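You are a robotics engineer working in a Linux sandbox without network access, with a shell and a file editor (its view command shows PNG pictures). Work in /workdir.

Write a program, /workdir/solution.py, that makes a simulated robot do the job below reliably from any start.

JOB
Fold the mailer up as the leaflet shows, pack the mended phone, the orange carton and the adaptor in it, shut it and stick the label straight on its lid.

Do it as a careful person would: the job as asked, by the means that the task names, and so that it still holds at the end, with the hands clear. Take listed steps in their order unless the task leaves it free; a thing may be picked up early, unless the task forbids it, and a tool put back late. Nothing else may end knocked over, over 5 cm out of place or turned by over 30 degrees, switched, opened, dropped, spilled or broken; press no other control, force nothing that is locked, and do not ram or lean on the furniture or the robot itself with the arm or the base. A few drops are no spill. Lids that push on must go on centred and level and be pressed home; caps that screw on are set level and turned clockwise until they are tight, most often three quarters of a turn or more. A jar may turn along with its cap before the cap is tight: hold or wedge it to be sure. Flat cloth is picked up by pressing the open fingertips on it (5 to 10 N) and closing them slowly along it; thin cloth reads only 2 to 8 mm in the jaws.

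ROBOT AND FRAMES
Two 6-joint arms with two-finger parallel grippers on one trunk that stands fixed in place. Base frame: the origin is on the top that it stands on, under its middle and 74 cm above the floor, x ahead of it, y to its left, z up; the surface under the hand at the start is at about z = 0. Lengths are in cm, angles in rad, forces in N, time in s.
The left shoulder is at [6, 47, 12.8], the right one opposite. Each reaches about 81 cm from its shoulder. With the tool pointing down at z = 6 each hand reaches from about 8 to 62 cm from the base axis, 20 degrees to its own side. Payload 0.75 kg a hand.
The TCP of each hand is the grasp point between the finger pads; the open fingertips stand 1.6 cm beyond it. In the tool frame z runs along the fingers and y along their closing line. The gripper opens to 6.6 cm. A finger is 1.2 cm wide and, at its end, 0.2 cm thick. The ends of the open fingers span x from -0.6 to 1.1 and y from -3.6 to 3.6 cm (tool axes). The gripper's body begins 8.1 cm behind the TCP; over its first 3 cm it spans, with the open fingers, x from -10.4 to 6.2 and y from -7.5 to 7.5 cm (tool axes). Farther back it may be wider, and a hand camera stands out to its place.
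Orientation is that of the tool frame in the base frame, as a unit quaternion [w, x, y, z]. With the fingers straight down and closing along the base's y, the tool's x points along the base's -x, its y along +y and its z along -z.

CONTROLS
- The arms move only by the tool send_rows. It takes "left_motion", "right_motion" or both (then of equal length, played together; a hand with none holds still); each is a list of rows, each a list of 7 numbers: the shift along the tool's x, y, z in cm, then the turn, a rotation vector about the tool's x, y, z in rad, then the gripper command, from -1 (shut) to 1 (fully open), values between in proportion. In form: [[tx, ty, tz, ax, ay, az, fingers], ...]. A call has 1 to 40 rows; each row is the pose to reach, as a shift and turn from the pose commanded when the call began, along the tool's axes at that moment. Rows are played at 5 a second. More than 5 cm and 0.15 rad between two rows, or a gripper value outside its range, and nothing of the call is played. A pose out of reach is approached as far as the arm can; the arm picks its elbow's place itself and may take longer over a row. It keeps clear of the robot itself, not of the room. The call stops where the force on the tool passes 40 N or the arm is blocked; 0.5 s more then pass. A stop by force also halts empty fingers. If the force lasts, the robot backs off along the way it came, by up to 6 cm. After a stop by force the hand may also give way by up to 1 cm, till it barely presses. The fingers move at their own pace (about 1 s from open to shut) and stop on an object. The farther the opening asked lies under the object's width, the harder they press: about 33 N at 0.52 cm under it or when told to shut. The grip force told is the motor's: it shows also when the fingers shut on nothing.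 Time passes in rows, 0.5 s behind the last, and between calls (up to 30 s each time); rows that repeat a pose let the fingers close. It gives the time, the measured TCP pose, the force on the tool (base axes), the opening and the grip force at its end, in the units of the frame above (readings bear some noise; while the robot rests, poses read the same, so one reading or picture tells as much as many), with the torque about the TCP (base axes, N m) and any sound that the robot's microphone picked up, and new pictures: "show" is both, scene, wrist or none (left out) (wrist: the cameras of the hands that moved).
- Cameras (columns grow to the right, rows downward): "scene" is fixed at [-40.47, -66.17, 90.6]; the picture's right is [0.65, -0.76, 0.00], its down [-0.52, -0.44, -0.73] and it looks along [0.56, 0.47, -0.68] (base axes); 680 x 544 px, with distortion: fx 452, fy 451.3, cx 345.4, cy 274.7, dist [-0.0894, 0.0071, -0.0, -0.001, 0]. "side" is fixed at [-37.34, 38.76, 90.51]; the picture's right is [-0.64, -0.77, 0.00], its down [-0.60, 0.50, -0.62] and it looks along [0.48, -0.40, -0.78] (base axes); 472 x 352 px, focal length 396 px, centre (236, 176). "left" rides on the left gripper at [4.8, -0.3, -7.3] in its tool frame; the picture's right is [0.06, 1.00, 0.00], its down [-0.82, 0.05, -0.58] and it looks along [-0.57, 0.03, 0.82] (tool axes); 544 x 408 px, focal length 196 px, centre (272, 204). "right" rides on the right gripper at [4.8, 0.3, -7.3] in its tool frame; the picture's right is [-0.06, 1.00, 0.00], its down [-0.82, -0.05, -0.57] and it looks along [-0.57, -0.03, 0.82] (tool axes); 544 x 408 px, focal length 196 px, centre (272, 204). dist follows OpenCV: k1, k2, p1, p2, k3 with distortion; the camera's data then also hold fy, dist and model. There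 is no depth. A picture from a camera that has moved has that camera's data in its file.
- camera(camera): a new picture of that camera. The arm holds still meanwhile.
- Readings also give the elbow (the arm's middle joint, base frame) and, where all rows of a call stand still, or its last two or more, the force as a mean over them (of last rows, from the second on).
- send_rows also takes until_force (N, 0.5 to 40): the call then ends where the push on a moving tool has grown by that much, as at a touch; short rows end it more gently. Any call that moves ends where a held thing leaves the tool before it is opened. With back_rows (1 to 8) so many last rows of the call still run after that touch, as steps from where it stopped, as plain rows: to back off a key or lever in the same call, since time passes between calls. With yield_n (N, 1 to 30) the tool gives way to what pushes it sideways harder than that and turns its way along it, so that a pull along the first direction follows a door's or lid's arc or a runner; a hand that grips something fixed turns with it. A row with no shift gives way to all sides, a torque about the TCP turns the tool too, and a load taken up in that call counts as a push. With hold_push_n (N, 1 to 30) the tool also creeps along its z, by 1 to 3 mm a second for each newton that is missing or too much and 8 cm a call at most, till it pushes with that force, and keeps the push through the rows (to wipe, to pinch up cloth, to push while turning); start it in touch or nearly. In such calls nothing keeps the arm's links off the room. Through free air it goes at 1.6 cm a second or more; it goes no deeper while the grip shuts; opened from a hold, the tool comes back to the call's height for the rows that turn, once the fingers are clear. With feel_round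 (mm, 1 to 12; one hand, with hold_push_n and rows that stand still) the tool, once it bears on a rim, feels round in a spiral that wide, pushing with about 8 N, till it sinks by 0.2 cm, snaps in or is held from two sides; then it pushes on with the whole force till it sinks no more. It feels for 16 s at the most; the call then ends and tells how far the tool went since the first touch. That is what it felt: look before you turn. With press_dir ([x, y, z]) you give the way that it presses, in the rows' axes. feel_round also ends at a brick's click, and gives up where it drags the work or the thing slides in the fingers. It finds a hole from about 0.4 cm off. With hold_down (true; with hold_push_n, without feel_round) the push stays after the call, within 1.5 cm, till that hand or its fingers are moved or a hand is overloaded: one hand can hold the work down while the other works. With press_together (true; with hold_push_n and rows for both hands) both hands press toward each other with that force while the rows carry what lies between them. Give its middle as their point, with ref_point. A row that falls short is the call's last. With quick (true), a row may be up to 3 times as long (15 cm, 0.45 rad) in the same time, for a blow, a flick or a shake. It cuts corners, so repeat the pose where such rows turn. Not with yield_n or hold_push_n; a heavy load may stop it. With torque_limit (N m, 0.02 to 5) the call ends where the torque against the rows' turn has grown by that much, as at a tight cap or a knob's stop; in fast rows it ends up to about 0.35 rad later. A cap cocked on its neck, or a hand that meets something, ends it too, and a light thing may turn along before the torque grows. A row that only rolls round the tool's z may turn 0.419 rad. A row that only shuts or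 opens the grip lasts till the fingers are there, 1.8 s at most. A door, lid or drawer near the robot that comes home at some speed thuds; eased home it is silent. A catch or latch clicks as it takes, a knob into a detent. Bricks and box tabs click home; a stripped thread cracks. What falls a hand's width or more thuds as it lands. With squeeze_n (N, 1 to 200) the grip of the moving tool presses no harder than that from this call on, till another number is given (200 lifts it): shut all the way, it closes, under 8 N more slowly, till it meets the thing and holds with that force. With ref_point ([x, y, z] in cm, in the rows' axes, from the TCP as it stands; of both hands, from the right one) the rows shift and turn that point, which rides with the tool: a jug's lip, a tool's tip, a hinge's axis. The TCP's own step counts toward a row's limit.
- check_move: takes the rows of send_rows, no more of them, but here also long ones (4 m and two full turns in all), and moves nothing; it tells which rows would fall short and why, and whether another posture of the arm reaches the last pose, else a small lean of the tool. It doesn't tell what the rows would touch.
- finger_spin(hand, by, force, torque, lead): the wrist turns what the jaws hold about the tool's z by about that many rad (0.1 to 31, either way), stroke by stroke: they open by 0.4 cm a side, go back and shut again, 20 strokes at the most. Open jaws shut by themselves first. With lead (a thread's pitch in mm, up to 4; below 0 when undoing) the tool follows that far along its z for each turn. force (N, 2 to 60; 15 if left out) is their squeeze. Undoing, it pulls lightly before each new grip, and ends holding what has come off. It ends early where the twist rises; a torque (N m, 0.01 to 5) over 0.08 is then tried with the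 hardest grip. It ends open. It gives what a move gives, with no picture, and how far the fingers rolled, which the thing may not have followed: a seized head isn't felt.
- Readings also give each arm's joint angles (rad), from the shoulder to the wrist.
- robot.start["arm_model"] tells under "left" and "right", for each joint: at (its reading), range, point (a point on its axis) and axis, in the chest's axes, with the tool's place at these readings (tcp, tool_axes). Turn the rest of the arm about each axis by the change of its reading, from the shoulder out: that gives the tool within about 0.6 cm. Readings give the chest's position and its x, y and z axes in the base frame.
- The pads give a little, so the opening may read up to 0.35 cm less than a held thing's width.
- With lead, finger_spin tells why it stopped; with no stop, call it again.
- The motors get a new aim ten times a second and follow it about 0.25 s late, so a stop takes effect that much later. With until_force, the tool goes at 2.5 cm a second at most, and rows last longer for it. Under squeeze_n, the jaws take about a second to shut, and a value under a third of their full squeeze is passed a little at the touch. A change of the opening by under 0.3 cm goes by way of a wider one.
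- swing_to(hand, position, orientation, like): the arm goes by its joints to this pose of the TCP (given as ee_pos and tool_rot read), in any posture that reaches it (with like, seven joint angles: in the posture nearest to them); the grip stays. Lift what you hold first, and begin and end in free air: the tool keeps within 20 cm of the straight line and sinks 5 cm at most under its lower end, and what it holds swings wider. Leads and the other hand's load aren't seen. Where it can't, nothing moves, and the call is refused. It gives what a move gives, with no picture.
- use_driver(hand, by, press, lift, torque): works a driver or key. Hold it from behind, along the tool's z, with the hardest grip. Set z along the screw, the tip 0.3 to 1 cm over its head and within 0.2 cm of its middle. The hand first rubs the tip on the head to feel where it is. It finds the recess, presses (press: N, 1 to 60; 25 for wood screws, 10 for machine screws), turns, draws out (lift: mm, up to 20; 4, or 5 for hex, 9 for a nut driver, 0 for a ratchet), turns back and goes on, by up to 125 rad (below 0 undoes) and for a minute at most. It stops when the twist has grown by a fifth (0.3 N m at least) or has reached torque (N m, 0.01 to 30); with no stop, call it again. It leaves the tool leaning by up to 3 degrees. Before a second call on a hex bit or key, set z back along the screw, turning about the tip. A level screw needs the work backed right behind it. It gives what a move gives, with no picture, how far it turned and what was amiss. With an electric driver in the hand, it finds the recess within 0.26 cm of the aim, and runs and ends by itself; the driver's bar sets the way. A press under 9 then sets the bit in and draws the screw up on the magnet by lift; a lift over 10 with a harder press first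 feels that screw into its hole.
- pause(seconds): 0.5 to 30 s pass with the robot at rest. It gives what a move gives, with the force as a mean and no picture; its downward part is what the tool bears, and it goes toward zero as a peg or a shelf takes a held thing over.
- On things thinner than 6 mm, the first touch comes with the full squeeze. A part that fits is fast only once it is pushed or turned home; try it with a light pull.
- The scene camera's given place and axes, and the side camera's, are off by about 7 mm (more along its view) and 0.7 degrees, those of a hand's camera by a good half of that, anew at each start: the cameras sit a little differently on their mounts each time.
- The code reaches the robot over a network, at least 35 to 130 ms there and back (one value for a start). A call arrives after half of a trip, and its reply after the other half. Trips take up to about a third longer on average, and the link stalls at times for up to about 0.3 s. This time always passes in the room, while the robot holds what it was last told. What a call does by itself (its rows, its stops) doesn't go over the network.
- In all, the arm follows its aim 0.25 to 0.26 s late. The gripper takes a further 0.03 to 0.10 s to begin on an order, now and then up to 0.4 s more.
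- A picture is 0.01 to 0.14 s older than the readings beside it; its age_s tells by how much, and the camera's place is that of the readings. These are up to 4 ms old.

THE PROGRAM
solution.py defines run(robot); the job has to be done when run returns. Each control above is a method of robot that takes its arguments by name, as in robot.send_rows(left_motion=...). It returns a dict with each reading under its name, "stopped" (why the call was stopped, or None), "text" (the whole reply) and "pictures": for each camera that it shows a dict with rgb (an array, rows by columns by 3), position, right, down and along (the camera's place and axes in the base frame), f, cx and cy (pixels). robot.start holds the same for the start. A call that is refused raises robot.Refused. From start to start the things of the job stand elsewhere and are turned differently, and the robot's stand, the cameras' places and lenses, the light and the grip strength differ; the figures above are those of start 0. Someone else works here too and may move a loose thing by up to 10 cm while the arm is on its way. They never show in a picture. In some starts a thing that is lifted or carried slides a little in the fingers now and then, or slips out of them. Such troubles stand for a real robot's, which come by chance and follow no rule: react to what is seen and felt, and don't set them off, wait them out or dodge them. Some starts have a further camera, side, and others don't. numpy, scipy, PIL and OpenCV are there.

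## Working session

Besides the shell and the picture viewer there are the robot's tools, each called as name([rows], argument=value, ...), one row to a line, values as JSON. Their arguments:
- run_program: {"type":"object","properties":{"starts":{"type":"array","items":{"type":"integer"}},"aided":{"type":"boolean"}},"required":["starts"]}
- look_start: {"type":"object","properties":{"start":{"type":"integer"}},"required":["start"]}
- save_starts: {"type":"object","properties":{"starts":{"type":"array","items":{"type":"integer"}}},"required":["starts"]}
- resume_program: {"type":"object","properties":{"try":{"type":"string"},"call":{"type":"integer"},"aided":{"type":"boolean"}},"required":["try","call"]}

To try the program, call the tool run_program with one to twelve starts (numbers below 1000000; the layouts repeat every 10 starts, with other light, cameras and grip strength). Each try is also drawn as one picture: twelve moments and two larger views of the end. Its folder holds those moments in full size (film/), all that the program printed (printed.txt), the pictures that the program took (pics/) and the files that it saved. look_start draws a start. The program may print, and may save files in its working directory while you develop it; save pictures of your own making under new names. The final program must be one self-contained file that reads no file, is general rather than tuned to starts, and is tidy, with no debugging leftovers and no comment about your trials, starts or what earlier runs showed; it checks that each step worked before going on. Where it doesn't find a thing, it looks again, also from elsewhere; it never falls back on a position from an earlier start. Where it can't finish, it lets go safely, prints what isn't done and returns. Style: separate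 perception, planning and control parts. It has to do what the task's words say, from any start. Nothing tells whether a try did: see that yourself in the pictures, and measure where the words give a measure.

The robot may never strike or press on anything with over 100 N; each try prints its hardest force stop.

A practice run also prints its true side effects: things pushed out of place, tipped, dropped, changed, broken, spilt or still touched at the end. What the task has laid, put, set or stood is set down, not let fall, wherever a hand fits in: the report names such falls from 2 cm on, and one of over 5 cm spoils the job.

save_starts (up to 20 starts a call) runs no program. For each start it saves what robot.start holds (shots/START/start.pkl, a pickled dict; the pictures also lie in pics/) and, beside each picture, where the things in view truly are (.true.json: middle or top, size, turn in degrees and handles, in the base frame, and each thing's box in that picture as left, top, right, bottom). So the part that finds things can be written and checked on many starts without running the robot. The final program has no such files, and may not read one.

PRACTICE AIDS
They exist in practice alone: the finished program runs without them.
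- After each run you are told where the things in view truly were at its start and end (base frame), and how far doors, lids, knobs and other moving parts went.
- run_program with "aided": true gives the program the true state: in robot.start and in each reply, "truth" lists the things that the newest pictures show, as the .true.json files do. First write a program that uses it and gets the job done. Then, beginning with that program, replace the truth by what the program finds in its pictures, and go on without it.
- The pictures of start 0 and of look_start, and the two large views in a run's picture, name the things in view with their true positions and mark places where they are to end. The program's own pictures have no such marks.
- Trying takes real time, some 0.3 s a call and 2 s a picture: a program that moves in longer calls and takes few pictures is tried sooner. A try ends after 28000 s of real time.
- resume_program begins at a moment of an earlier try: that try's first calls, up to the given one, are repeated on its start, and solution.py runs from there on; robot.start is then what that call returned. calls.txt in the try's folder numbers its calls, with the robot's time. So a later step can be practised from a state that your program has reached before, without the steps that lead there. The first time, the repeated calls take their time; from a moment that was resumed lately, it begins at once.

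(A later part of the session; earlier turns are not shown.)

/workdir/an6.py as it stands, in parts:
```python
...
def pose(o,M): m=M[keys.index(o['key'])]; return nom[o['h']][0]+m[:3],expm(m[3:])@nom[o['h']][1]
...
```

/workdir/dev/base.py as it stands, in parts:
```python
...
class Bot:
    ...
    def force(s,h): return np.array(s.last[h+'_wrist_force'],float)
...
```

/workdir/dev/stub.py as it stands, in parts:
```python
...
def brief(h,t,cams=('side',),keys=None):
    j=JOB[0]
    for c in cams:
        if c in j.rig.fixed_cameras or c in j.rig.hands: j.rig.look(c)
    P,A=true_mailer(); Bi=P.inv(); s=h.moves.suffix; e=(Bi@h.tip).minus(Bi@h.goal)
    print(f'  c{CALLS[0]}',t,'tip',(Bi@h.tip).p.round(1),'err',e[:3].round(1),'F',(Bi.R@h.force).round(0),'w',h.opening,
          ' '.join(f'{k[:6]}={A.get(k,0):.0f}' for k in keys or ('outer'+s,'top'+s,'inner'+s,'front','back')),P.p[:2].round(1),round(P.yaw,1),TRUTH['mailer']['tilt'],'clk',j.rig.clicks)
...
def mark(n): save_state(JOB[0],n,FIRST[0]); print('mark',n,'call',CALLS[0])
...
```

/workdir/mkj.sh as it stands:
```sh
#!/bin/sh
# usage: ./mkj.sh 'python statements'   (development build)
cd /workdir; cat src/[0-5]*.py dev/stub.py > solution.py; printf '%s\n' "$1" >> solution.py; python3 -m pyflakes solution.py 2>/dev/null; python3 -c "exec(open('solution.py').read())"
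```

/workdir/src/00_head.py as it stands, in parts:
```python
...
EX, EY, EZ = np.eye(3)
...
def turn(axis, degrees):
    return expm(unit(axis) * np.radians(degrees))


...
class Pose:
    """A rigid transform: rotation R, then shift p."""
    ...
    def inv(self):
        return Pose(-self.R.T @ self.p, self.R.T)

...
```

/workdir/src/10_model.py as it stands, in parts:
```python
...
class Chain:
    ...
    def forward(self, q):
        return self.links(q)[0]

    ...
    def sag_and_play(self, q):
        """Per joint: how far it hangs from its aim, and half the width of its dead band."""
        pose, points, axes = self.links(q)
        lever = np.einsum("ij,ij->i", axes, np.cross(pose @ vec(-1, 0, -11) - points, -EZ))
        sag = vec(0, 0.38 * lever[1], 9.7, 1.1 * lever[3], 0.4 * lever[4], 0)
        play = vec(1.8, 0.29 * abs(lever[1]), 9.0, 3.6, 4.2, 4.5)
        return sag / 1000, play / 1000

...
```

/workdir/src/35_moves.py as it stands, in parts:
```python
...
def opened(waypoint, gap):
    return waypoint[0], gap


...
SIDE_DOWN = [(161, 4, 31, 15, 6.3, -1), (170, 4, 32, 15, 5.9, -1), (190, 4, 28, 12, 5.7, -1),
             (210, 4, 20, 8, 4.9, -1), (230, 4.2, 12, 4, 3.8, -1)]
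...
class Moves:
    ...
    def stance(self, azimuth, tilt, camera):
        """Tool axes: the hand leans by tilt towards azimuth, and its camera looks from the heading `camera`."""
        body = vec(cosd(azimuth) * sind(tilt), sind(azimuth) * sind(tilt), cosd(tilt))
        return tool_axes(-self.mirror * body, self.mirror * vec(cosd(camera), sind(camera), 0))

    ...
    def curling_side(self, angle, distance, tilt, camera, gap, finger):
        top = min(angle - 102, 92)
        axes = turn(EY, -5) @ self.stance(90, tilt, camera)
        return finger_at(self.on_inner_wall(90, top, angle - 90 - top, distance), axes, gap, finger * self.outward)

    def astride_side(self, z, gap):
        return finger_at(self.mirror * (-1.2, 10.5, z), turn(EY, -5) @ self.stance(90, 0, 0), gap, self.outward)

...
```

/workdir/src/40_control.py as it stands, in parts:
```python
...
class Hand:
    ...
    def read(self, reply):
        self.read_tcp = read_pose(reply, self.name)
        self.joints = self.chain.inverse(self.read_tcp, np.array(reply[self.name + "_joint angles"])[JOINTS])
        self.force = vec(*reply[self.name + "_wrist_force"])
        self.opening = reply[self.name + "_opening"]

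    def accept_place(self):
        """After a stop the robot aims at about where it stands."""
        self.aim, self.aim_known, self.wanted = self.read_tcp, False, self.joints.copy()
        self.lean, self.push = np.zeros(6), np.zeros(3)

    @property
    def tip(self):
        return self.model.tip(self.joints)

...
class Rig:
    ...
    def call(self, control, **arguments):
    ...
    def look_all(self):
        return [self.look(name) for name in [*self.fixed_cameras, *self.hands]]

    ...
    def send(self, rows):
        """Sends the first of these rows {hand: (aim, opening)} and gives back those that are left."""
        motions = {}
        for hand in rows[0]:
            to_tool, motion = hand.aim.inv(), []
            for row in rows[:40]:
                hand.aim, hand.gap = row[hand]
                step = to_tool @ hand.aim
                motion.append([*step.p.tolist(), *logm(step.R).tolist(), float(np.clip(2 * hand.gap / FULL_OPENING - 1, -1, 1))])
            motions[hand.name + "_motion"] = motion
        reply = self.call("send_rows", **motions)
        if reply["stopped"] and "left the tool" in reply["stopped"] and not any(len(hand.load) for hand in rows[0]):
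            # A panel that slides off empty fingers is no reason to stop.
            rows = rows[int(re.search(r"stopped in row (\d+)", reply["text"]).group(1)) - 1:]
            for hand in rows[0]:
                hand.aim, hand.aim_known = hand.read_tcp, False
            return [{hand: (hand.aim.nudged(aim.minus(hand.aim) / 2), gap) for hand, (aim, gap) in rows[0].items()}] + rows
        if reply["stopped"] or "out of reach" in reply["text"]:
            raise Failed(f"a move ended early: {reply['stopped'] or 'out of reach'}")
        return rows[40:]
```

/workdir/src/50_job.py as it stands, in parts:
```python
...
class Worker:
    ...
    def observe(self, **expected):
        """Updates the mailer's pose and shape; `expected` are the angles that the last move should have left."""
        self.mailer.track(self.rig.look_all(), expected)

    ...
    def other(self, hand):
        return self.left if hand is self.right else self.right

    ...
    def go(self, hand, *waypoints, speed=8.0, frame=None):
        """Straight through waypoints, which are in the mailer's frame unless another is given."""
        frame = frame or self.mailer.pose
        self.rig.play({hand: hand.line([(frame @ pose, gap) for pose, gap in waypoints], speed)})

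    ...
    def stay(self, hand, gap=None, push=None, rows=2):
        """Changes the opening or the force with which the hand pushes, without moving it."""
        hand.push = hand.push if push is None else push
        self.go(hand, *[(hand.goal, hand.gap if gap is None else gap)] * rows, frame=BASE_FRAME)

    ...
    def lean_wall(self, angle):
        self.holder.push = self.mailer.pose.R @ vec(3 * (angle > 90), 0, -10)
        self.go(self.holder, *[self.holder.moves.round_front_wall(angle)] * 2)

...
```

resume_program(try="076_start2", call=196, aided=true)

```text
start 2: the program ran to its end; ended at 330 s after 95 calls; force stops 0; side effects: send box front is still touched; picture: runs/077_start2/film.png
truly, at the start (base frame, cm): mailer middle [19.9, -4.8, 0.2], turned -102.0 degrees; mended phone middle [6.2, 21.9, 0.8], turned -108.0 degrees; mailer inside top [20.3, -4.9, 0.3], turned -102.0 degrees; orange carton middle [6.2, 33.3, 0.8], turned -110.0 degrees; adaptor middle [27.7, 23.9, 1.1], turned -108.0 degrees; label middle [24.0, -46.6, 7.5], turned -78.0 degrees; mailer lid middle [38.7, -8.9, 0.2], turned to -0.0 degrees (shut 90.0, open 0.0); mailer back wall middle [29.4, -6.9, 0.2], turned to -0.0 degrees (shut 90.0, open 0.0); mailer right lid wing middle [36.2, -20.5, 0.2], turned to 0.0 degrees (shut 90.0, open 0.0); mailer right back ear middle [26.6, -19.3, 0.2], turned to 0.0 degrees (shut 90.0, open 0.0); mailer tuck flap middle [47.7, -10.9, 0.2], turned to -0.0 degrees (shut 90.0, open 0.0); mailer left lid wing middle [41.3, 2.6, 0.2], turned to 0.0 degrees (shut 90.0, open 0.0); mailer left inner wall middle [24.6, 16.3, 0.2], turned to 0.0 degrees (shut 90.0, open 0.0); mailer right outer wall middle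 [17.0, -18.4, 0.2], turned to 0.0 degrees (shut 90.0, open 0.0); mailer left back ear middle [32.0, 5.6, 0.2], turned to 0.0 degrees (shut 90.0, open 0.0); mailer left wall top middle [23.7, 12.5, 0.2], turned to 0.0 degrees (shut 90.0, open 0.0)
truly, at the end (base frame, cm): mailer middle [28.6, -3.4, 0.2], turned -87.0 degrees; mended phone middle [6.2, 21.9, 0.8], turned -108.0 degrees; mailer inside top [29.0, -3.3, 0.3], turned -87.0 degrees; orange carton middle [6.2, 33.3, 0.8], turned -110.0 degrees; adaptor middle [30.1, 34.1, 1.1], turned -120.0 degrees; label middle [24.0, -46.6, 7.5], turned -78.0 degrees; mailer right front ear middle [23.1, -16.4, 3.6], turned to -0.5 degrees (shut 90.0, open 0.0); mailer front wall middle [22.4, -3.7, 3.7], turned to 88.8 degrees (shut 90.0, open 0.0); mailer left inner wall middle [27.9, 8.7, 7.5], turned to 63.9 degrees (shut 90.0, open 0.0); mailer left lid wing middle [35.7, 8.9, 13.2], turned to 7.7 degrees (shut 90.0, open 0.0); mailer right outer wall middle [29.4, -17.2, 0.2], turned to 0.1 degrees (shut 90.0, open 0.0); mailer left wall top middle [27.7, 11.9, 5.7], turned to 44.2 degrees (shut 90.0, open 0.0); mailer left front ear middle [24.6, 6.4, 3.7], turned to 89.5 degrees (shut 90.0, open 0.0); mailer left back ear middle [31.9, 7.2, 4.0], turned to 82.2 degrees (shut 90.0, open 0.0); mailer lid middle [36.7, -2.9, 13.1], turned to -0.5 degrees (shut 90.0, open 0.0); mailer left outer wall middle [27.8, 9.4, 2.8], turned to 46.2 degrees (shut 90.0, open 0.0)
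truly, parts that move: mailer lid turns from 90 (shut) to 0 (open) degrees: -0 at the start, -12.3 to 0.5 on the way, -0.5 at the end; mailer back wall turns from 90 (shut) to 0 (open) degrees: -0 at the start, -0 to 137.2 on the way, 82.6 at the end; mailer right lid wing turns from 90 (shut) to 0 (open) degrees: 0 at the start, 0 to 0.2 on the way, 0.1 at the end; mailer right back ear turns from 90 (shut) to 0 (open) degrees: 0 at the start, -100.2 to 0.1 on the way, -41.5 at the end; mailer tuck flap turns from 90 (shut) to 0 (open) degrees: -0 at the start, -0 to -0 on the way, -0 at the end; mailer left lid wing turns from 90 (shut) to 0 (open) degrees: 0 at the start, 0 to 8.4 on the way, 7.7 at the end; mailer left inner wall turns from 90 (shut) to 0 (open) degrees: 0 at the start, -0.1 to 110.6 on the way, 63.9 at the end; mailer right outer wall turns from 90 (shut) to 0 (open) degrees: 0 at the start, 0 to 2.2 on the way, 0.1 at the end
90 back=82 [28.4 -3.2] 3.0 0 clk 0
  c231 190 tip [-1.5  8.1  5.6] err [0.1 0.  0.2] F [-6. 14.  5.] w 5.76 outerL=90 topL=79 innerL=15 front=90 back=82 [28.4 -3.2] 3.0 0 clk 0
  c235 210 tip [-1.4  8.4  4.9] err [0.1 0.  0.3] F [-6. 15.  6.] w 4.9 outerL=91 topL=80 innerL=33 front=90 back=82 [28.4 -3.2] 3.0 0 clk 0
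  c239 230 tip [-1.3  8.7  4.1] err [-0.   0.1  0.3] F [-7. 16.  6.] w 3.84 outerL=90 topL=79 innerL=64 front=90 back=83 [28.4 -3.2] 3.0 0 clk 0
  c243 (2, 3.5) tip [-0.9  8.8  2.3] err [0.3 0.1 0.3] F [-5. 15.  5.] w 3.59 outerL=90 topL=78 innerL=74 front=89 back=83 [28.4 -3.2] 3.0 0 clk 0
  c247 (1, 3.5) tip [-0.8  9.   1.2] err [0.3 0.1 0.2] F [1. 1. 7.] w 3.53 outerL=90 topL=79 innerL=78 front=89 back=83 [28.4 -3.3] 3.0 0 clk 0
   >> call 248 stopped in row 1 (left hand): the held thing left the tool; the commanded pose is now the 
  c252 (1, 2.2) tip [-0.8  9.7  1.5] err [0.5 0.2 0.5] F [ 2. -5. -7.] w 2.05 outerL=90 topL=76 innerL=93 front=90 back=83 [28.5 -3.3] 3.0 0 clk 0
   >> call 253 stopped in row 1 (left hand): the held thing left the tool; the commanded pose is now the 
  c257 (1, 1) tip [-0.8 10.1  1.6] err [0.5 0.  0.6] F [ 4. -8.  0.] w 1.06 outerL=90 topL=69 innerL=109 front=89 back=83 [28.5 -3.3] 3.0 0 clk 0
  c261 shut tip [-0.7 10.2  1.6] err [0.6 0.  0.6] F [ 4. -8.  0.] w 0.86 outerL=90 topL=69 innerL=111 front=89 back=83 [28.5 -3.4] 3.0 0 clk 0
  c265 open tip [-1.  10.   1.6] err [ 0.3 -0.1  0.6] F [ 1. -4. -5.] w 2.98 outerL=90 topL=69 innerL=110 front=89 back=83 [28.5 -3.3] 3.0 0 clk 0
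  c270 [28.5 -3.3] 3 t0 innerL=64 backearL=87 topL=43 outerL=52 front=89 
  c271 up tip [-1.2  9.9 11. ] err [ 0.1 -0.2  1. ] F [-0. -1. -6.] w 2.98 outerL=52 topL=43 innerL=64 front=89 back=83 [28.5 -3.3] 3.0 0 clk 0
mark 51 call 271
  c275 over tip [-1.9  9.4  9. ] err [ 0.1 -0.2  1. ] F [1. 0. 8.] w 0.0 outerL=52 topL=43 innerL=64 front=89 back=83 [28.5 -3.3] 3.0 0 clk 0
  c279 on tip [-1.8  9.4  8.8] err [ 0.2 -0.3  1.2] F [-0.  2.  9.] w 0.0 outerL=52 topL=43 innerL=64 front=89 back=83 [28.5 -3.3] 3.0 0 clk 0
  c283 12 tip [-1.7 10.   7.6] err [ 0.3  0.3 -0. ] F [-1.  3.  9.] w 0.0 outerL=47 topL=48 innerL=70 front=89 back=82 [28.5 -3.3] 3.0 0 clk 0
  c287 25 tip [-1.7 10.   7.5] err [ 0.3  0.3 -0.1] F [ 4. -9. 27.] w 0.0 outerL=47 topL=44 innerL=73 front=89 back=83 [28.5 -3.3] 3.0 0 clk 0
  c291 end tip [-1.8  9.6 14.4] err [ 0.3 -0.2  0.8] F [ 2. -2. -6.] w 0.0 outerL=46 topL=44 innerL=64 front=89 back=83 [28.6 -3.4] 3.0 0 clk 0
```

```bash
cd /workdir; python3 - <<'E'
p='src/40_control.py'; s=open(p).read()
s=s.replace('''    def accept_place(self):
        """After a stop the robot aims at about where it stands."""
        self.aim, self.aim_known, self.wanted = self.read_tcp, False, self.joints.copy()
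        self.lean, self.push = np.zeros(6), np.zeros(3)
''','''    def guess_aim(self):
        """After a stop the robot aims at where it stood; from there it has sagged a little."""
        sag, play = self.chain.sag_and_play(self.joints)
        self.aim, self.aim_known = self.chain.forward(self.joints - np.clip(0, sag - play, sag + play)), False

    def accept_place(self):
        self.guess_aim()
        self.wanted, self.lean, self.push = self.joints.copy(), np.zeros(6), np.zeros(3)
''')
s=s.replace("                hand.aim, hand.aim_known = hand.read_tcp, False\n","                hand.guess_aim()\n")
open(p,'w').write(s)
E
grep -n "mark" runs/077_start2/printed.txt
cat > dev/x2.py <<'E'
def EXP(self):
        hand=self.left
        moves, holder, s = hand.moves, self.other(hand), hand.moves.suffix
        C=('side','left','right')
        self.go(hand, *[moves.curling_side(*row) for row in SIDE_DOWN], moves.astride_side(2.2, 3.5), speed=5)
        self.go(hand, moves.astride_side(2.2, 2.2), moves.astride_side(2.2, 1), speed=4); brief(hand,'1',C)
        mark(52)
        self.go(hand, opened(moves.astride_side(2.2, 1), 0), speed=4); brief(hand,'shut',C)
        self.stay(hand, push=-15 * EZ, rows=3); brief(hand,15,C)
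        self.stay(hand, push=-28 * EZ, rows=3); brief(hand,28,C)
        self.stay(hand, push=0 * EZ, rows=3); brief(hand,0,C)
        P=moves.astride_side(2.2, 1)[0]
        for a in (5,10,15,0):
            self.go(hand,(Pose(P.p,turn(EX,a)@P.R),0),speed=4); brief(hand,f'roll {a}',C)
E
./mkj.sh "RESUME='077_start2/state_50.pkl'
$(cat dev/x2.py)"
```

```text
4:mark 50 call 219
20:mark 51 call 271
```

resume_program(try="077_start2", call=219, aided=true)

```text
start 2: the program ran to its end; ended at 315 s after 37 calls; force stops 0; side effects: send box front is still touched; send box left side is still touched; send box left inner is still touched; picture: runs/078_start2/film.png
truly, at the start (base frame, cm): mailer middle [19.9, -4.8, 0.2], turned -102.0 degrees; mended phone middle [6.2, 21.9, 0.8], turned -108.0 degrees; mailer inside top [20.3, -4.9, 0.3], turned -102.0 degrees; orange carton middle [6.2, 33.3, 0.8], turned -110.0 degrees; adaptor middle [27.7, 23.9, 1.1], turned -108.0 degrees; label middle [24.0, -46.6, 7.5], turned -78.0 degrees; mailer lid middle [38.7, -8.9, 0.2], turned to -0.0 degrees (shut 90.0, open 0.0); mailer back wall middle [29.4, -6.9, 0.2], turned to -0.0 degrees (shut 90.0, open 0.0); mailer right lid wing middle [36.2, -20.5, 0.2], turned to 0.0 degrees (shut 90.0, open 0.0); mailer right back ear middle [26.6, -19.3, 0.2], turned to 0.0 degrees (shut 90.0, open 0.0); mailer tuck flap middle [47.7, -10.9, 0.2], turned to -0.0 degrees (shut 90.0, open 0.0); mailer left lid wing middle [41.3, 2.6, 0.2], turned to 0.0 degrees (shut 90.0, open 0.0); mailer left inner wall middle [24.6, 16.3, 0.2], turned to 0.0 degrees (shut 90.0, open 0.0); mailer right outer wall middle [17.0, -18.4, 0.2], turned to 0.0 degrees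 (shut 90.0, open 0.0); mailer left back ear middle [32.0, 5.6, 0.2], turned to 0.0 degrees (shut 90.0, open 0.0); mailer left wall top middle [23.7, 12.5, 0.2], turned to 0.0 degrees (shut 90.0, open 0.0)
truly, at the end (base frame, cm): mailer middle [28.3, -3.2, 0.2], turned -86.0 degrees; mended phone middle [6.2, 21.9, 0.8], turned -108.0 degrees; mailer inside top [28.7, -3.2, 0.3], turned -86.0 degrees; orange carton middle [6.2, 33.3, 0.8], turned -110.0 degrees; adaptor middle [30.1, 34.1, 1.1], turned -120.0 degrees; label middle [24.0, -46.6, 7.5], turned -78.0 degrees; mailer left inner wall middle [27.7, 6.4, 4.1], turned to 119.1 degrees (shut 90.0, open 0.0); mailer left outer wall middle [27.7, 7.0, 3.7], turned to 90.3 degrees (shut 90.0, open 0.0); mailer left front ear middle [24.3, 6.5, 3.6], turned to 89.9 degrees (shut 90.0, open 0.0); mailer left wall top middle [27.7, 6.7, 7.4], turned to 60.6 degrees (shut 90.0, open 0.0); mailer right front ear middle [22.9, -16.4, 3.6], turned to -0.5 degrees (shut 90.0, open 0.0); mailer front wall middle [22.1, -3.6, 3.7], turned to 89.4 degrees (shut 90.0, open 0.0); mailer right outer wall middle [29.2, -17.1, 0.2], turned to 0.7 degrees (shut 90.0, open 0.0); mailer back wall middle [34.9, -2.8, 3.7], turned to 83.3 degrees (shut 90.0, open 0.0); mailer left lid wing middle [34.9, 9.0, 13.2], turned to 7.7 degrees (shut 90.0, open 0.0); mailer right wall top middle [29.4, -21.0, 0.2], turned to -0.0 degrees (shut 90.0, open 0.0)
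truly, parts that move: mailer lid turns from 90 (shut) to 0 (open) degrees: -0 at the start, -0.4 to -0 on the way, -0.4 at the end; mailer back wall turns from 90 (shut) to 0 (open) degrees: -0 at the start, -0 to 83.3 on the way, 83.3 at the end; mailer right lid wing turns from 90 (shut) to 0 (open) degrees: 0 at the start, 0 to 0 on the way, 0 at the end; mailer right back ear turns from 90 (shut) to 0 (open) degrees: 0 at the start, 0 to 0 on the way, 0 at the end; mailer tuck flap turns from 90 (shut) to 0 (open) degrees: -0 at the start, -0 to -0 on the way, -0 at the end; mailer left lid wing turns from 90 (shut) to 0 (open) degrees: 0 at the start, 0 to 7.8 on the way, 7.7 at the end; mailer left inner wall turns from 90 (shut) to 0 (open) degrees: 0 at the start, 0 to 119.1 on the way, 119.1 at the end; mailer right outer wall turns from 90 (shut) to 0 (open) degrees: 0 at the start, 0 to 1.4 on the way, 0.7 at the end
  c224 1 tip [-0.8 10.   2.3] err [ 0.3 -0.   0.1] F [  7. -14.  -3.] w 1.39 outerL=90 topL=71 innerL=104 front=90 back=82 [28.3 -3.2] 3.0 0 clk 0
mark 52 call 224
  c228 shut tip [-0.8 10.2  2.3] err [0.3 0.2 0.1] F [ 2. -2. -4.] w 0.84 outerL=90 topL=69 innerL=111 front=90 back=83 [28.3 -3.2] 3.0 0 clk 0
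  c232 15 tip [-0.8 10.2  2.2] err [0.3 0.2 0. ] F [ 3. -5. 20.] w 0.84 outerL=90 topL=69 innerL=111 front=90 back=83 [28.3 -3.2] 3.0 0 clk 0
  c236 28 tip [-0.9 10.2  2.2] err [0.2 0.2 0. ] F [ 6. -9. 32.] w 0.84 outerL=90 topL=71 innerL=110 front=90 back=83 [28.3 -3.2] 3.0 0 clk 0
  c240 0 tip [-0.8 10.2  2.2] err [0.3 0.2 0. ] F [1. 1. 5.] w 0.84 outerL=90 topL=71 innerL=109 front=90 back=83 [28.3 -3.2] 3.0 0 clk 0
  c244 roll 5 tip [-0.8 10.2  2.2] err [0.3 0.2 0. ] F [-4. 14.  1.] w 0.87 outerL=90 topL=73 innerL=107 front=90 back=83 [28.3 -3.2] 3.0 0 clk 0
  c248 roll 10 tip [-0.8 10.3  2.4] err [0.5 0.2 0.2] F [-4. 18.  2.] w 1.1 outerL=90 topL=74 innerL=106 front=90 back=83 [28.5 -3.3] 3.0 1 clk 0
  c252 roll 15 tip [-0.8 10.4  2.5] err [0.7 0.3 0.3] F [-3. 17.  5.] w 1.56 outerL=90 topL=75 innerL=106 front=90 back=83 [28.6 -3.3] 2.0 1 clk 0
  c256 roll 0 tip [-0.6 10.2  2.2] err [0.3 0.1 0. ] F [  5. -13.  -2.] w 0.82 outerL=90 topL=61 innerL=119 front=89 back=83 [28.3 -3.2] 4.0 0 clk 0
```

```bash
cd /workdir; cat > dev/x2.py <<'E'
def EXP(self):
        hand=self.left
        moves, holder, s = hand.moves, self.other(hand), hand.moves.suffix
        C=('side',)
        P=moves.astride_side(2.2, 1)[0]
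        def R(a,g): return Pose(P.p,turn(EX,a)@P.R),g
        for k in range(2):
            self.go(hand,R(-6,1.5),R(-12,1.6),speed=4); brief(hand,'lean',C)
            self.go(hand,R(-12,0),R(-12,0),speed=4); brief(hand,'shut',C)
            for a in (-6,0,4,8):
                self.go(hand,R(a,0),speed=4); brief(hand,f'roll {a}',C)
            self.go(hand,R(8,1.4),speed=4); brief(hand,'ease',C)
E
./mkj.sh "RESUME='078_start2/state_52.pkl'
$(cat dev/x2.py)"
```

```text
(no output)
```

resume_program(try="078_start2", call=224, aided=true)

```text
start 2: the program ran to its end; ended at 323 s after 28 calls; force stops 0; side effects: send box front is still touched; send box left side is still touched; send box left inner is still touched; picture: runs/079_start2/film.png
truly, at the start (base frame, cm): mailer middle [19.9, -4.8, 0.2], turned -102.0 degrees; mended phone middle [6.2, 21.9, 0.8], turned -108.0 degrees; mailer inside top [20.3, -4.9, 0.3], turned -102.0 degrees; orange carton middle [6.2, 33.3, 0.8], turned -110.0 degrees; adaptor middle [27.7, 23.9, 1.1], turned -108.0 degrees; label middle [24.0, -46.6, 7.5], turned -78.0 degrees; mailer lid middle [38.7, -8.9, 0.2], turned to -0.0 degrees (shut 90.0, open 0.0); mailer back wall middle [29.4, -6.9, 0.2], turned to -0.0 degrees (shut 90.0, open 0.0); mailer right lid wing middle [36.2, -20.5, 0.2], turned to 0.0 degrees (shut 90.0, open 0.0); mailer right back ear middle [26.6, -19.3, 0.2], turned to 0.0 degrees (shut 90.0, open 0.0); mailer tuck flap middle [47.7, -10.9, 0.2], turned to -0.0 degrees (shut 90.0, open 0.0); mailer left lid wing middle [41.3, 2.6, 0.2], turned to 0.0 degrees (shut 90.0, open 0.0); mailer left inner wall middle [24.6, 16.3, 0.2], turned to 0.0 degrees (shut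 90.0, open 0.0); mailer right outer wall middle [17.0, -18.4, 0.2], turned to 0.0 degrees (shut 90.0, open 0.0); mailer left back ear middle [32.0, 5.6, 0.2], turned to 0.0 degrees (shut 90.0, open 0.0); mailer left wall top middle [23.7, 12.5, 0.2], turned to 0.0 degrees (shut 90.0, open 0.0)
truly, at the end (base frame, cm): mailer middle [28.5, -3.3, 0.2], turned -87.0 degrees; mended phone middle [6.2, 21.9, 0.8], turned -108.0 degrees; mailer inside top [28.9, -3.3, 0.3], turned -87.0 degrees; orange carton middle [6.2, 33.3, 0.8], turned -110.0 degrees; adaptor middle [30.1, 34.1, 1.1], turned -120.0 degrees; label middle [24.0, -46.6, 7.5], turned -78.0 degrees; mailer left inner wall middle [28.0, 6.1, 4.1], turned to 112.4 degrees (shut 90.0, open 0.0); mailer left outer wall middle [28.0, 7.0, 3.7], turned to 90.4 degrees (shut 90.0, open 0.0); mailer left front ear middle [24.5, 6.4, 3.7], turned to 91.0 degrees (shut 90.0, open 0.0); mailer left wall top middle [28.0, 6.6, 7.4], turned to 63.5 degrees (shut 90.0, open 0.0); mailer right front ear middle [22.8, -16.4, 3.6], turned to -0.5 degrees (shut 90.0, open 0.0); mailer front wall middle [22.2, -3.6, 3.7], turned to 88.2 degrees (shut 90.0, open 0.0); mailer right outer wall middle [29.2, -17.2, 0.2], turned to 0.7 degrees (shut 90.0, open 0.0); mailer back wall middle [35.1, -3.0, 3.7], turned to 82.5 degrees (shut 90.0, open 0.0); mailer left lid wing middle [35.4, 8.9, 13.2], turned to 7.7 degrees (shut 90.0, open 0.0); mailer right wall top middle [29.4, -21.1, 0.2], turned to -0.0 degrees (shut 90.0, open 0.0)
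truly, parts that move: mailer lid turns from 90 (shut) to 0 (open) degrees: -0 at the start, -0.4 to -0 on the way, -0.4 at the end; mailer back wall turns from 90 (shut) to 0 (open) degrees: -0 at the start, -0 to 83.1 on the way, 82.5 at the end; mailer right lid wing turns from 90 (shut) to 0 (open) degrees: 0 at the start, 0 to 0 on the way, 0 at the end; mailer right back ear turns from 90 (shut) to 0 (open) degrees: 0 at the start, 0 to 0 on the way, 0 at the end; mailer tuck flap turns from 90 (shut) to 0 (open) degrees: -0 at the start, -0 to -0 on the way, -0 at the end; mailer left lid wing turns from 90 (shut) to 0 (open) degrees: 0 at the start, 0 to 7.8 on the way, 7.7 at the end; mailer left inner wall turns from 90 (shut) to 0 (open) degrees: 0 at the start, 0 to 112.7 on the way, 112.4 at the end; mailer right outer wall turns from 90 (shut) to 0 (open) degrees: 0 at the start, 0 to 1 on the way, 0.7 at the end
  c226 lean tip [-1.2  9.9  2.2] err [-0.1 -0.1 -0. ] F [  6. -13.   0.] w 1.63 outerL=90 topL=68 innerL=105 front=90 back=82 [28.3 -3.2] 3.0 0 clk 0
  c228 shut tip [-1.2  9.9  2.2] err [-0.1 -0.1  0. ] F [  5. -13.  -1.] w 1.39 outerL=90 topL=69 innerL=106 front=90 back=83 [28.3 -3.2] 3.0 0 clk 0
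  c230 roll -6 tip [-1.2 10.2  2.1] err [-0.2  0.2 -0.1] F [-5. 15.  2.] w 1.03 outerL=90 topL=69 innerL=109 front=89 back=83 [28.3 -3.2] 4.0 0 clk 0
  c232 roll 0 tip [-1.2 10.3  2.1] err [ 0.1  0.2 -0.1] F [-4. 14. -0.] w 0.84 outerL=90 topL=70 innerL=110 front=89 back=83 [28.5 -3.3] 3.0 0 clk 0
  c234 roll 4 tip [-1.1 10.3  2.1] err [ 0.2  0.2 -0.1] F [-4. 13. -0.] w 0.87 outerL=90 topL=71 innerL=109 front=89 back=83 [28.5 -3.3] 3.0 0 clk 0
  c236 roll 8 tip [-1.3 10.2  2.3] err [0.3 0.1 0.1] F [-6. 16.  1.] w 0.95 outerL=90 topL=72 innerL=108 front=89 back=83 [28.6 -3.3] 2.0 1 clk 0
  c238 ease tip [-1.1 10.1  2.3] err [0.1 0.  0.1] F [-5. 12.  1.] w 1.52 outerL=90 topL=66 innerL=110 front=89 back=83 [28.4 -3.3] 3.0 0 clk 0
  c240 lean tip [-1.4  9.9  2.3] err [-0.2 -0.2  0.1] F [  5. -13.   0.] w 1.67 outerL=90 topL=65 innerL=108 front=89 back=82 [28.4 -3.3] 3.0 0 clk 0
  c242 shut tip [-1.4 10.   2.2] err [-0.2 -0.1  0. ] F [  5. -13.  -0.] w 1.39 outerL=90 topL=66 innerL=110 front=89 back=82 [28.4 -3.3] 3.0 0 clk 0
  c244 roll -6 tip [-1.5 10.2  2.1] err [-0.3  0.2 -0.1] F [-6. 16.  2.] w 0.89 outerL=90 topL=67 innerL=113 front=89 back=83 [28.4 -3.2] 3.0 0 clk 0
  c246 roll 0 tip [-1.4 10.2  2.1] err [ 0.1  0.1 -0.1] F [-6. 15.  0.] w 0.84 outerL=90 topL=68 innerL=112 front=88 back=83 [28.5 -3.3] 2.0 0 clk 0
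  c248 roll 4 tip [-1.4 10.3  2.1] err [ 0.1  0.1 -0.1] F [-4. 14. -0.] w 0.87 outerL=90 topL=69 innerL=111 front=88 back=83 [28.6 -3.4] 2.0 0 clk 0
  c250 roll 8 tip [-1.3 10.3  2.3] err [0.2 0.1 0.1] F [-6. 20.  0.] w 0.97 outerL=90 topL=70 innerL=110 front=88 back=83 [28.6 -3.4] 2.0 1 clk 0
  c252 ease tip [-1.4 10.1  2.4] err [-0.1  0.   0.2] F [-6. 16.  2.] w 1.46 outerL=90 topL=64 innerL=112 front=88 back=82 [28.5 -3.3] 3.0 0 clk 0
```

```bash
cd /workdir; cat > dev/x2.py <<'E'
def EXP(self):
        hand=self.left
        moves, holder, s = hand.moves, self.other(hand), hand.moves.suffix
        C=('side','right')
        def R(u,z,a,g): return Pose((u,10,z),turn(EY,-a)@moves.stance(90,0,0)),g
        self.go(hand,R(0,3,10,1.5),R(2.5,4,28,1.5),speed=4); brief(hand,'lean',C)
        self.go(hand,R(2.5,4,28,1.05),R(2.5,4,28,1.05),speed=4); brief(hand,'shut',C)
        for z in (3.3,2.6,2,1.5,1):
            self.go(hand,R(2.5,z,28,1.05),speed=3); brief(hand,f'z {z}',C)
            if hand.force[2]>22: break
E
./mkj.sh "RESUME='078_start2/state_52.pkl'
$(cat dev/x2.py)"
```

```text
(no output)
```

resume_program(try="078_start2", call=224, aided=true)

```text
start 2: the program ran to its end; ended at 313 s after 22 calls; force stops 0; side effects: send box front is still touched; send box left side is still touched; send box left inner is still touched; picture: runs/080_start2/film.png
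truly, at the start (base frame, cm): mailer middle [19.9, -4.8, 0.2], turned -102.0 degrees; mended phone middle [6.2, 21.9, 0.8], turned -108.0 degrees; mailer inside top [20.3, -4.9, 0.3], turned -102.0 degrees; orange carton middle [6.2, 33.3, 0.8], turned -110.0 degrees; adaptor middle [27.7, 23.9, 1.1], turned -108.0 degrees; label middle [24.0, -46.6, 7.5], turned -78.0 degrees; mailer lid middle [38.7, -8.9, 0.2], turned to -0.0 degrees (shut 90.0, open 0.0); mailer back wall middle [29.4, -6.9, 0.2], turned to -0.0 degrees (shut 90.0, open 0.0); mailer right lid wing middle [36.2, -20.5, 0.2], turned to 0.0 degrees (shut 90.0, open 0.0); mailer right back ear middle [26.6, -19.3, 0.2], turned to 0.0 degrees (shut 90.0, open 0.0); mailer tuck flap middle [47.7, -10.9, 0.2], turned to -0.0 degrees (shut 90.0, open 0.0); mailer left lid wing middle [41.3, 2.6, 0.2], turned to 0.0 degrees (shut 90.0, open 0.0); mailer left inner wall middle [24.6, 16.3, 0.2], turned to 0.0 degrees (shut 90.0, open 0.0); mailer right outer wall middle [17.0, -18.4, 0.2], turned to 0.0 degrees (shut 90.0, open 0.0); mailer left back ear middle [32.0, 5.6, 0.2], turned to 0.0 degrees (shut 90.0, open 0.0); mailer left wall top middle [23.7, 12.5, 0.2], turned to 0.0 degrees (shut 90.0, open 0.0)
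truly, at the end (base frame, cm): mailer middle [29.0, -3.5, 0.2], turned -89.0 degrees; mended phone middle [6.2, 21.9, 0.8], turned -108.0 degrees; mailer inside top [29.4, -3.5, 0.3], turned -89.0 degrees; orange carton middle [6.2, 33.3, 0.8], turned -110.0 degrees; label middle [24.0, -46.6, 7.5], turned -78.0 degrees; mailer left outer wall middle [28.7, 6.8, 3.7], turned to 89.9 degrees (shut 90.0, open 0.0); mailer left inner wall middle [28.7, 6.1, 4.0], turned to 110.7 degrees (shut 90.0, open 0.0); mailer left wall top middle [28.7, 6.5, 7.4], turned to 67.7 degrees (shut 90.0, open 0.0); mailer left front ear middle [25.2, 6.4, 3.7], turned to 89.6 degrees (shut 90.0, open 0.0); mailer right front ear middle [23.0, -16.4, 3.6], turned to -0.5 degrees (shut 90.0, open 0.0); mailer front wall middle [22.7, -3.6, 3.7], turned to 88.1 degrees (shut 90.0, open 0.0); mailer back wall middle [35.5, -3.4, 3.7], turned to 82.9 degrees (shut 90.0, open 0.0); mailer left lid wing middle [36.1, 8.5, 13.2], turned to 7.7 degrees (shut 90.0, open 0.0); mailer right outer wall middle [29.3, -17.4, 0.2], turned to 0.1 degrees (shut 90.0, open 0.0); mailer right wall top middle [29.4, -21.3, 0.2], turned to -0.0 degrees (shut 90.0, open 0.0); mailer lid middle [36.8, -3.3, 13.1], turned to -0.4 degrees (shut 90.0, open 0.0)
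truly, parts that move: mailer lid turns from 90 (shut) to 0 (open) degrees: -0 at the start, -0.4 to -0 on the way, -0.4 at the end; mailer back wall turns from 90 (shut) to 0 (open) degrees: -0 at the start, -0 to 82.9 on the way, 82.9 at the end; mailer right lid wing turns from 90 (shut) to 0 (open) degrees: 0 at the start, 0 to 0 on the way, 0 at the end; mailer right back ear turns from 90 (shut) to 0 (open) degrees: 0 at the start, 0 to 0 on the way, 0 at the end; mailer tuck flap turns from 90 (shut) to 0 (open) degrees: -0 at the start, -0 to -0 on the way, -0 at the end; mailer left lid wing turns from 90 (shut) to 0 (open) degrees: 0 at the start, 0 to 7.8 on the way, 7.7 at the end; mailer left inner wall turns from 90 (shut) to 0 (open) degrees: 0 at the start, 0 to 112.9 on the way, 110.7 at the end; mailer right outer wall turns from 90 (shut) to 0 (open) degrees: 0 at the start, 0 to 0.1 on the way, 0.1 at the end
  c227 lean tip [1.1 9.9 3.6] err [-0.7 -0.4 -0.4] F [-1. -4.  3.] w 1.54 outerL=90 topL=66 innerL=106 front=88 back=82 [28.8 -3.4] 1.0 0 clk 0
   >> call 228 stopped in row 2 (left hand): the held thing left the tool; the commanded pose is now the 
  c231 shut tip [ 1.2 10.2  3.7] err [-0.4 -0.2 -0.3] F [-0. -0. -1.] w 0.99 outerL=90 topL=65 innerL=111 front=88 back=83 [28.9 -3.5] 1.0 0 clk 0
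  c234 z 3.3 tip [ 1.3 10.1  3.6] err [-0.3 -0.3  0.3] F [-2. -3.  6.] w 1.12 outerL=90 topL=65 innerL=111 front=88 back=83 [29.  -3.5] 1.0 0 clk 0
  c237 z 2.6 tip [ 1.4 10.1  3.4] err [-0.1 -0.3  0.8] F [-2.  1.  9.] w 1.16 outerL=90 topL=66 innerL=111 front=88 back=83 [29.  -3.5] 1.0 0 clk 0
  c240 z 2 tip [ 1.6 10.1  2.9] err [ 0.1 -0.3  0.9] F [-2.  1.  9.] w 1.16 outerL=90 topL=67 innerL=110 front=88 back=83 [29.  -3.5] 1.0 0 clk 0
  c243 z 1.5 tip [ 1.7 10.1  2.3] err [ 0.2 -0.3  0.8] F [-0.  0.  9.] w 1.12 outerL=90 topL=68 innerL=110 front=88 back=83 [29.  -3.5] 1.0 0 clk 0
  c246 z 1 tip [ 1.8 10.2  1.8] err [ 0.2 -0.2  0.8] F [-0.  1. 10.] w 1.1 outerL=90 topL=68 innerL=111 front=88 back=83 [29.  -3.5] 1.0 0 clk 0
```

```bash
cd /workdir; for r in 059 060 061 062 063; do echo == $r; grep -h "outer=" runs/${r}_start2/printed.txt | cut -c1-170 | tail -12; done; python3 - <<'E'
import glob
print(sorted(glob.glob('/workdir/runs/080_start2/pics/*png'))[-6:])
E
```

```text
== 059
a err [ 0.2 -0.1  0.2] F [-5.  6.  1.] w 4.07 outer=5 top=3 inner=3 front=92 back=83 frontear=89 backear=89 [27.4, -8.0, 0.2] 1.0 0
b err [ 0.  -0.1  0.5] F [  5. -10.   1.] w 6.57 outer=90 top=46 inner=10 front=86 back=83 frontear=90 backear=90 [27.4, -8.1, 0.2] 1.0 0
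(170, 4, 32, 15, 5.9, -1) err [-0.  -0.1  0.1] F [ 0. -1.  6.] w 5.93 outer=90 top=64 inner=11 front=86 back=82 frontear=90 backear=90 [27.4, -8.1, 0.2] 1.0 0
(190, 4, 28, 12, 5.7, -1) err [ 0.  -0.2  0.4] F [-4.  8.  2.] w 5.72 outer=90 top=71 inner=23 front=86 back=83 frontear=90 backear=90 [27.4, -8.2, 0.2] 1.0 0
(210, 4, 20, 8, 4.9, -1) err [-0.  -0.3  0.5] F [-5. 11.  4.] w 4.85 outer=90 top=79 inner=33 front=86 back=83 frontear=90 backear=90 [27.4, -8.2, 0.2] 1.0 0
(230, 4.2, 12, 4, 3.8, -1) err [-0.  -0.2  0.3] F [-5. 12.  3.] w 3.86 outer=90 top=86 inner=48 front=86 back=84 frontear=90 backear=90 [27.4, -8.2, 0.2] 1.0 0
(250, 4.5, 5, 0, 2.6, -1) err [-0.  -0.3  0.4] F [-5. 13.  4.] w 2.66 outer=90 top=90 inner=66 front=86 back=84 frontear=90 backear=90 [27.4, -8.2, 0.2] 1.0 0
(270, 4.8, 0, 0, 1.1, -1) err [-0.  -0.7  0.8] F [-4. 10.  6.] w 1.96 outer=90 top=90 inner=74 front=86 back=84 frontear=90 backear=90 [27.4, -8.2, 0.2] 1.0 0
shut err [-0.  -0.7  0.8] F [-5. 10.  6.] w 1.94 outer=90 top=90 inner=74 front=86 back=84 frontear=90 backear=90 [27.4, -8.2, 0.2] 1.0 0
open err [-0.2 -0.1  0.1] F [-0. -1. -6.] w 3.95 outer=51 top=51 inner=39 front=86 back=84 frontear=89 backear=88 [27.4, -8.2, 0.2] 1.0 0
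open err [-0.2 -0.1  0.1] F [-0. -1. -6.] w 3.95 outer=51 top=51 inner=39 front=86 back=84 frontear=89 backear=88 [27.4, -8.2, 0.2] 1.0 0
== 060
low err [ 0.  -0.1  0.1] F [ 2. -2.  7.] w 3.53 outer=89 top=90 inner=68 front=86 back=84 frontear=89 backear=89 [27.4, -8.2, 0.2] 1.0 0
sq err [-0.1 -0.3  0.2] F [  5. -17.  -1.] w 1.1 outer=90 top=69 inner=109 front=86 back=83 frontear=90 backear=90 [27.3, -8.2, 0.2] 2.0 0
sq0 err [-0.  -0.2  0.2] F [ 2. -9. -0.] w 0.84 outer=90 top=70 inner=110 front=86 back=83 frontear=90 backear=90 [27.3, -8.2, 0.2] 2.0 0
z 1.5 err [-0.1 -0.2  0. ] F [ -1.   2. -11.] w 0.86 outer=90 top=70 inner=110 front=86 back=83 frontear=90 backear=90 [27.3, -8.2, 0.3] 2.0 1
z 2.0 err [-0.1 -0.1 -0.2] F [ -2.   2. -12.] w 0.86 outer=90 top=69 inner=111 front=86 back=83 frontear=90 backear=90 [27.3, -8.1, 0.5] 2.0 2
z 2.5 err [-0.2 -0.1 -0.5] F [ -1.  -0. -13.] w 0.86 outer=90 top=69 inner=111 front=86 back=83 frontear=90 backear=90 [27.3, -8.1, 0.6] 2.0 2
z 1.5 err [-0.2 -0.1 -0. ] F [-0. -3.  5.] w 0.84 outer=90 top=70 inner=110 front=86 back=83 frontear=90 backear=90 [27.3, -8.1, 0.3] 2.0 1
z 1.0 err [-0.1 -0.2  0.2] F [-1. -2.  7.] w 0.84 outer=90 top=71 inner=109 front=86 back=83 frontear=90 backear=90 [27.3, -8.2, 0.2] 2.0 0
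open err [ 0.1 -0.1  0. ] F [ 0. -2. -6.] w 3.95 outer=90 top=71 inner=108 front=86 back=83 frontear=90 backear=90 [27.3, -8.2, 0.2] 2.0 0
open err [ 0.1 -0.1  0. ] F [ 0. -2. -6.] w 3.95 outer=90 top=71 inner=108 front=86 back=83 frontear=90 backear=90 [27.3, -8.2, 0.2] 2.0 0
== 061
f 5 err [ 0.1  0.1 -0.1] F [ 3. -4.  9.] w 0.0 outer=90 top=72 inner=107 front=86 back=83 frontear=90 backear=90 [27.3, -8.2, 0.2] 2.0 0
f 10 err [ 0.1  0.2 -0.3] F [-0.  3. 12.] w 0.0 outer=90 top=78 inner=101 front=86 back=83 frontear=90 backear=90 [27.3, -8.2, 0.2] 2.0 0
f 20 err [ 0.   0.1 -0.3] F [ 3. -3. 23.] w 0.0 outer=90 top=80 inner=99 front=86 back=84 frontear=90 backear=90 [27.3, -8.2, 0.2] 2.0 0
f 28 err [ 0.   0.1 -0.3] F [ 4. -6. 30.] w 0.0 outer=90 top=81 inner=98 front=86 back=84 frontear=90 backear=90 [27.3, -8.2, 0.2] 2.0 0
off err [-0.1 -0.1 -0.2] F [ 0. -1. -6.] w 0.0 outer=90 top=81 inner=98 front=86 back=84 frontear=90 backear=90 [27.3, -8.2, 0.2] 2.0 0
off err [-0.1 -0.2  0.2] F [ 1. -4. -4.] w 0.0 outer=90 top=81 inner=98 front=86 back=84 frontear=90 backear=90 [27.3, -8.3, 0.2] 2.0 0
== 062
shifted err [ 0.  -0.1  0. ] F [  3. -10.  -3.] w 0.25 outer=90 top=81 inner=98 front=86 back=84 frontear=90 backear=90 [22.2, 3.0, 0.2] 0.0 0
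lifted err [ 0.  -0.1 -0. ] F [ 1. -1. -8.] w 0.25 outer=90 top=81 inner=98 front=85 back=84 frontear=90 backear=90 [22.7, 2.9, 3.3] 0.0 2
a err [ 0.5 -0.2 -0. ] F [ -2. -11.   3.] w 4.1 outer=0 top=5 inner=5 front=86 back=84 frontear=89 backear=95 [22.5, 3.8, 0.2] 1.0 0
b err [0.1 0.1 0.4] F [ 4. 11.  2.] w 6.59 outer=90 top=42 inner=13 front=86 back=84 frontear=91 backear=95 [22.7, 4.1, 0.2] 2.0 0
c err [-0.1 -0.  -0.1] F [-0.  1.  5.] w 3.5 outer=89 top=89 inner=72 front=86 back=84 frontear=90 backear=90 [22.7, 4.1, 0.2] 2.0 0
sq err [-0.1  0.3  0. ] F [ 3. 17. -0.] w 0.84 outer=90 top=70 inner=110 front=86 back=84 frontear=90 backear=90 [22.7, 4.1, 0.2] 2.0 0
open err [0.1 0.  0. ] F [ 1.  0. -6.] w 2.98 outer=90 top=69 inner=109 front=87 back=84 frontear=90 backear=90 [22.6, 4.1, 0.2] 1.0 0
press err [-0.1 -0.4 -0.5] F [ 4.  5. 30.] w 0.0 outer=89 top=51 inner=64 front=87 back=84 frontear=89 backear=90 [22.6, 4.1, 0.2] 1.0 0
== 063
a err [ 0.5 -0.2 -0. ] F [ -3. -10.   2.] w 4.07 outer=0 top=5 inner=5 front=86 back=84 frontear=89 backear=95 [22.5, 3.9, 0.2] 1.0 0
b err [0.  0.2 0.3] F [ 5. 11.  1.] w 6.59 outer=90 top=45 inner=11 front=86 back=84 frontear=90 backear=95 [22.7, 4.2, 0.2] 2.0 0
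c err [-0.1  0.2  0.2] F [1. 3. 6.] w 3.5 outer=89 top=88 inner=69 front=86 back=84 frontear=90 backear=90 [22.8, 4.3, 0.2] 2.0 0
sq err [-0.1  0.2  0.1] F [ 4. 14. -2.] w 0.84 outer=90 top=70 inner=110 front=87 back=84 frontear=90 backear=90 [22.8, 4.3, 0.2] 2.0 0
open err [-0.1  0.1 -0. ] F [-0.  1. -7.] w 3.0 outer=90 top=71 inner=108 front=87 back=84 frontear=90 backear=90 [22.8, 4.3, 0.2] 2.0 0
touch err [ 0.  -0.1  0. ] F [2. 2. 4.] w 0.0 outer=90 top=71 inner=108 front=87 back=84 frontear=90 backear=90 [22.7, 4.3, 0.2] 2.0 0
press err [ 0.  -0.1 -0.4] F [ 3.  6. 14.] w 0.0 outer=90 top=81 inner=98 front=87 back=84 frontear=90 backear=90 [22.7, 4.3, 0.2] 2.0 0
press err [ 0.  -0.1 -0.4] F [ 6. 14. 27.] w 0.0 outer=90 top=85 inner=94 front=87 back=84 frontear=90 backear=90 [22.7, 4.3, 0.2] 2.0 0
['/workdir/runs/080_start2/pics/277_side.png', '/workdir/runs/080_start2/pics/278_right.png', '/workdir/runs/080_start2/pics/280_side.png', '/workdir/runs/080_start2/pics/281_right.png', '/workdir/runs/080_start2/pics/283_side.png', '/workdir/runs/080_start2/pics/284_right.png']
```

```bash
cd /workdir; cat > dev/x2.py <<'E'
def EXP(self):
        hand=self.left
        moves, holder, s = hand.moves, self.other(hand), hand.moves.suffix
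        C=('side',)
        def R(u,z,a,g): return Pose((u,10,z),turn(EY,-a)@moves.stance(90,0,0)),g
        self.lean_wall(84); self.observe()
        for row in SIDE_DOWN[2:]:
            self.go(hand, moves.curling_side(*row), speed=5); brief(hand,row[0],C)
        self.go(hand, moves.astride_side(2.8, 3.5), speed=5); brief(hand,'astride',C); mark(53)
        self.go(hand, moves.astride_side(2.8, 2.2), moves.astride_side(2.8, 1), speed=4); brief(hand,'1',C)
        self.rig.call('send_rows',left_motion=[[0,0,0,0,0,0,-1]]*4,squeeze_n=15); hand.gap=0; brief(hand,'sq15',C)
        for z in (2,1.2,.4,-.4,-1):
            self.go(hand,opened(moves.astride_side(z, 1),0),speed=3); brief(hand,f'z {z}',C)
            if hand.force[2]>30 or hand.tip.p[2]<.7: break
        self.rig.call('send_rows',left_motion=[[0,0,0,0,0,0,-1]]*1,squeeze_n=200)
        self.go(hand,(self.mailer.pose.inv()@hand.tip,2)); brief(hand,'ease',C)
        self.go(hand,R(0,3,10,2),R(3.6,3.5,42,2),speed=4); brief(hand,'lean',C)
        self.go(hand,R(3.6,3.5,42,1.05),R(3.6,3.5,42,1.05),speed=4); brief(hand,'shut',C)
        for z in (2.8,2.1,1.4,.7,0):
            self.go(hand,R(3.6,z,42,1.05),speed=3); brief(hand,f'z {z}',C)
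            if hand.force[2]>25: break
        self.rig.look_all()
E
./mkj.sh "RESUME='077_start2/state_50.pkl'
$(cat dev/x2.py)"
```

```text
(no output)
```

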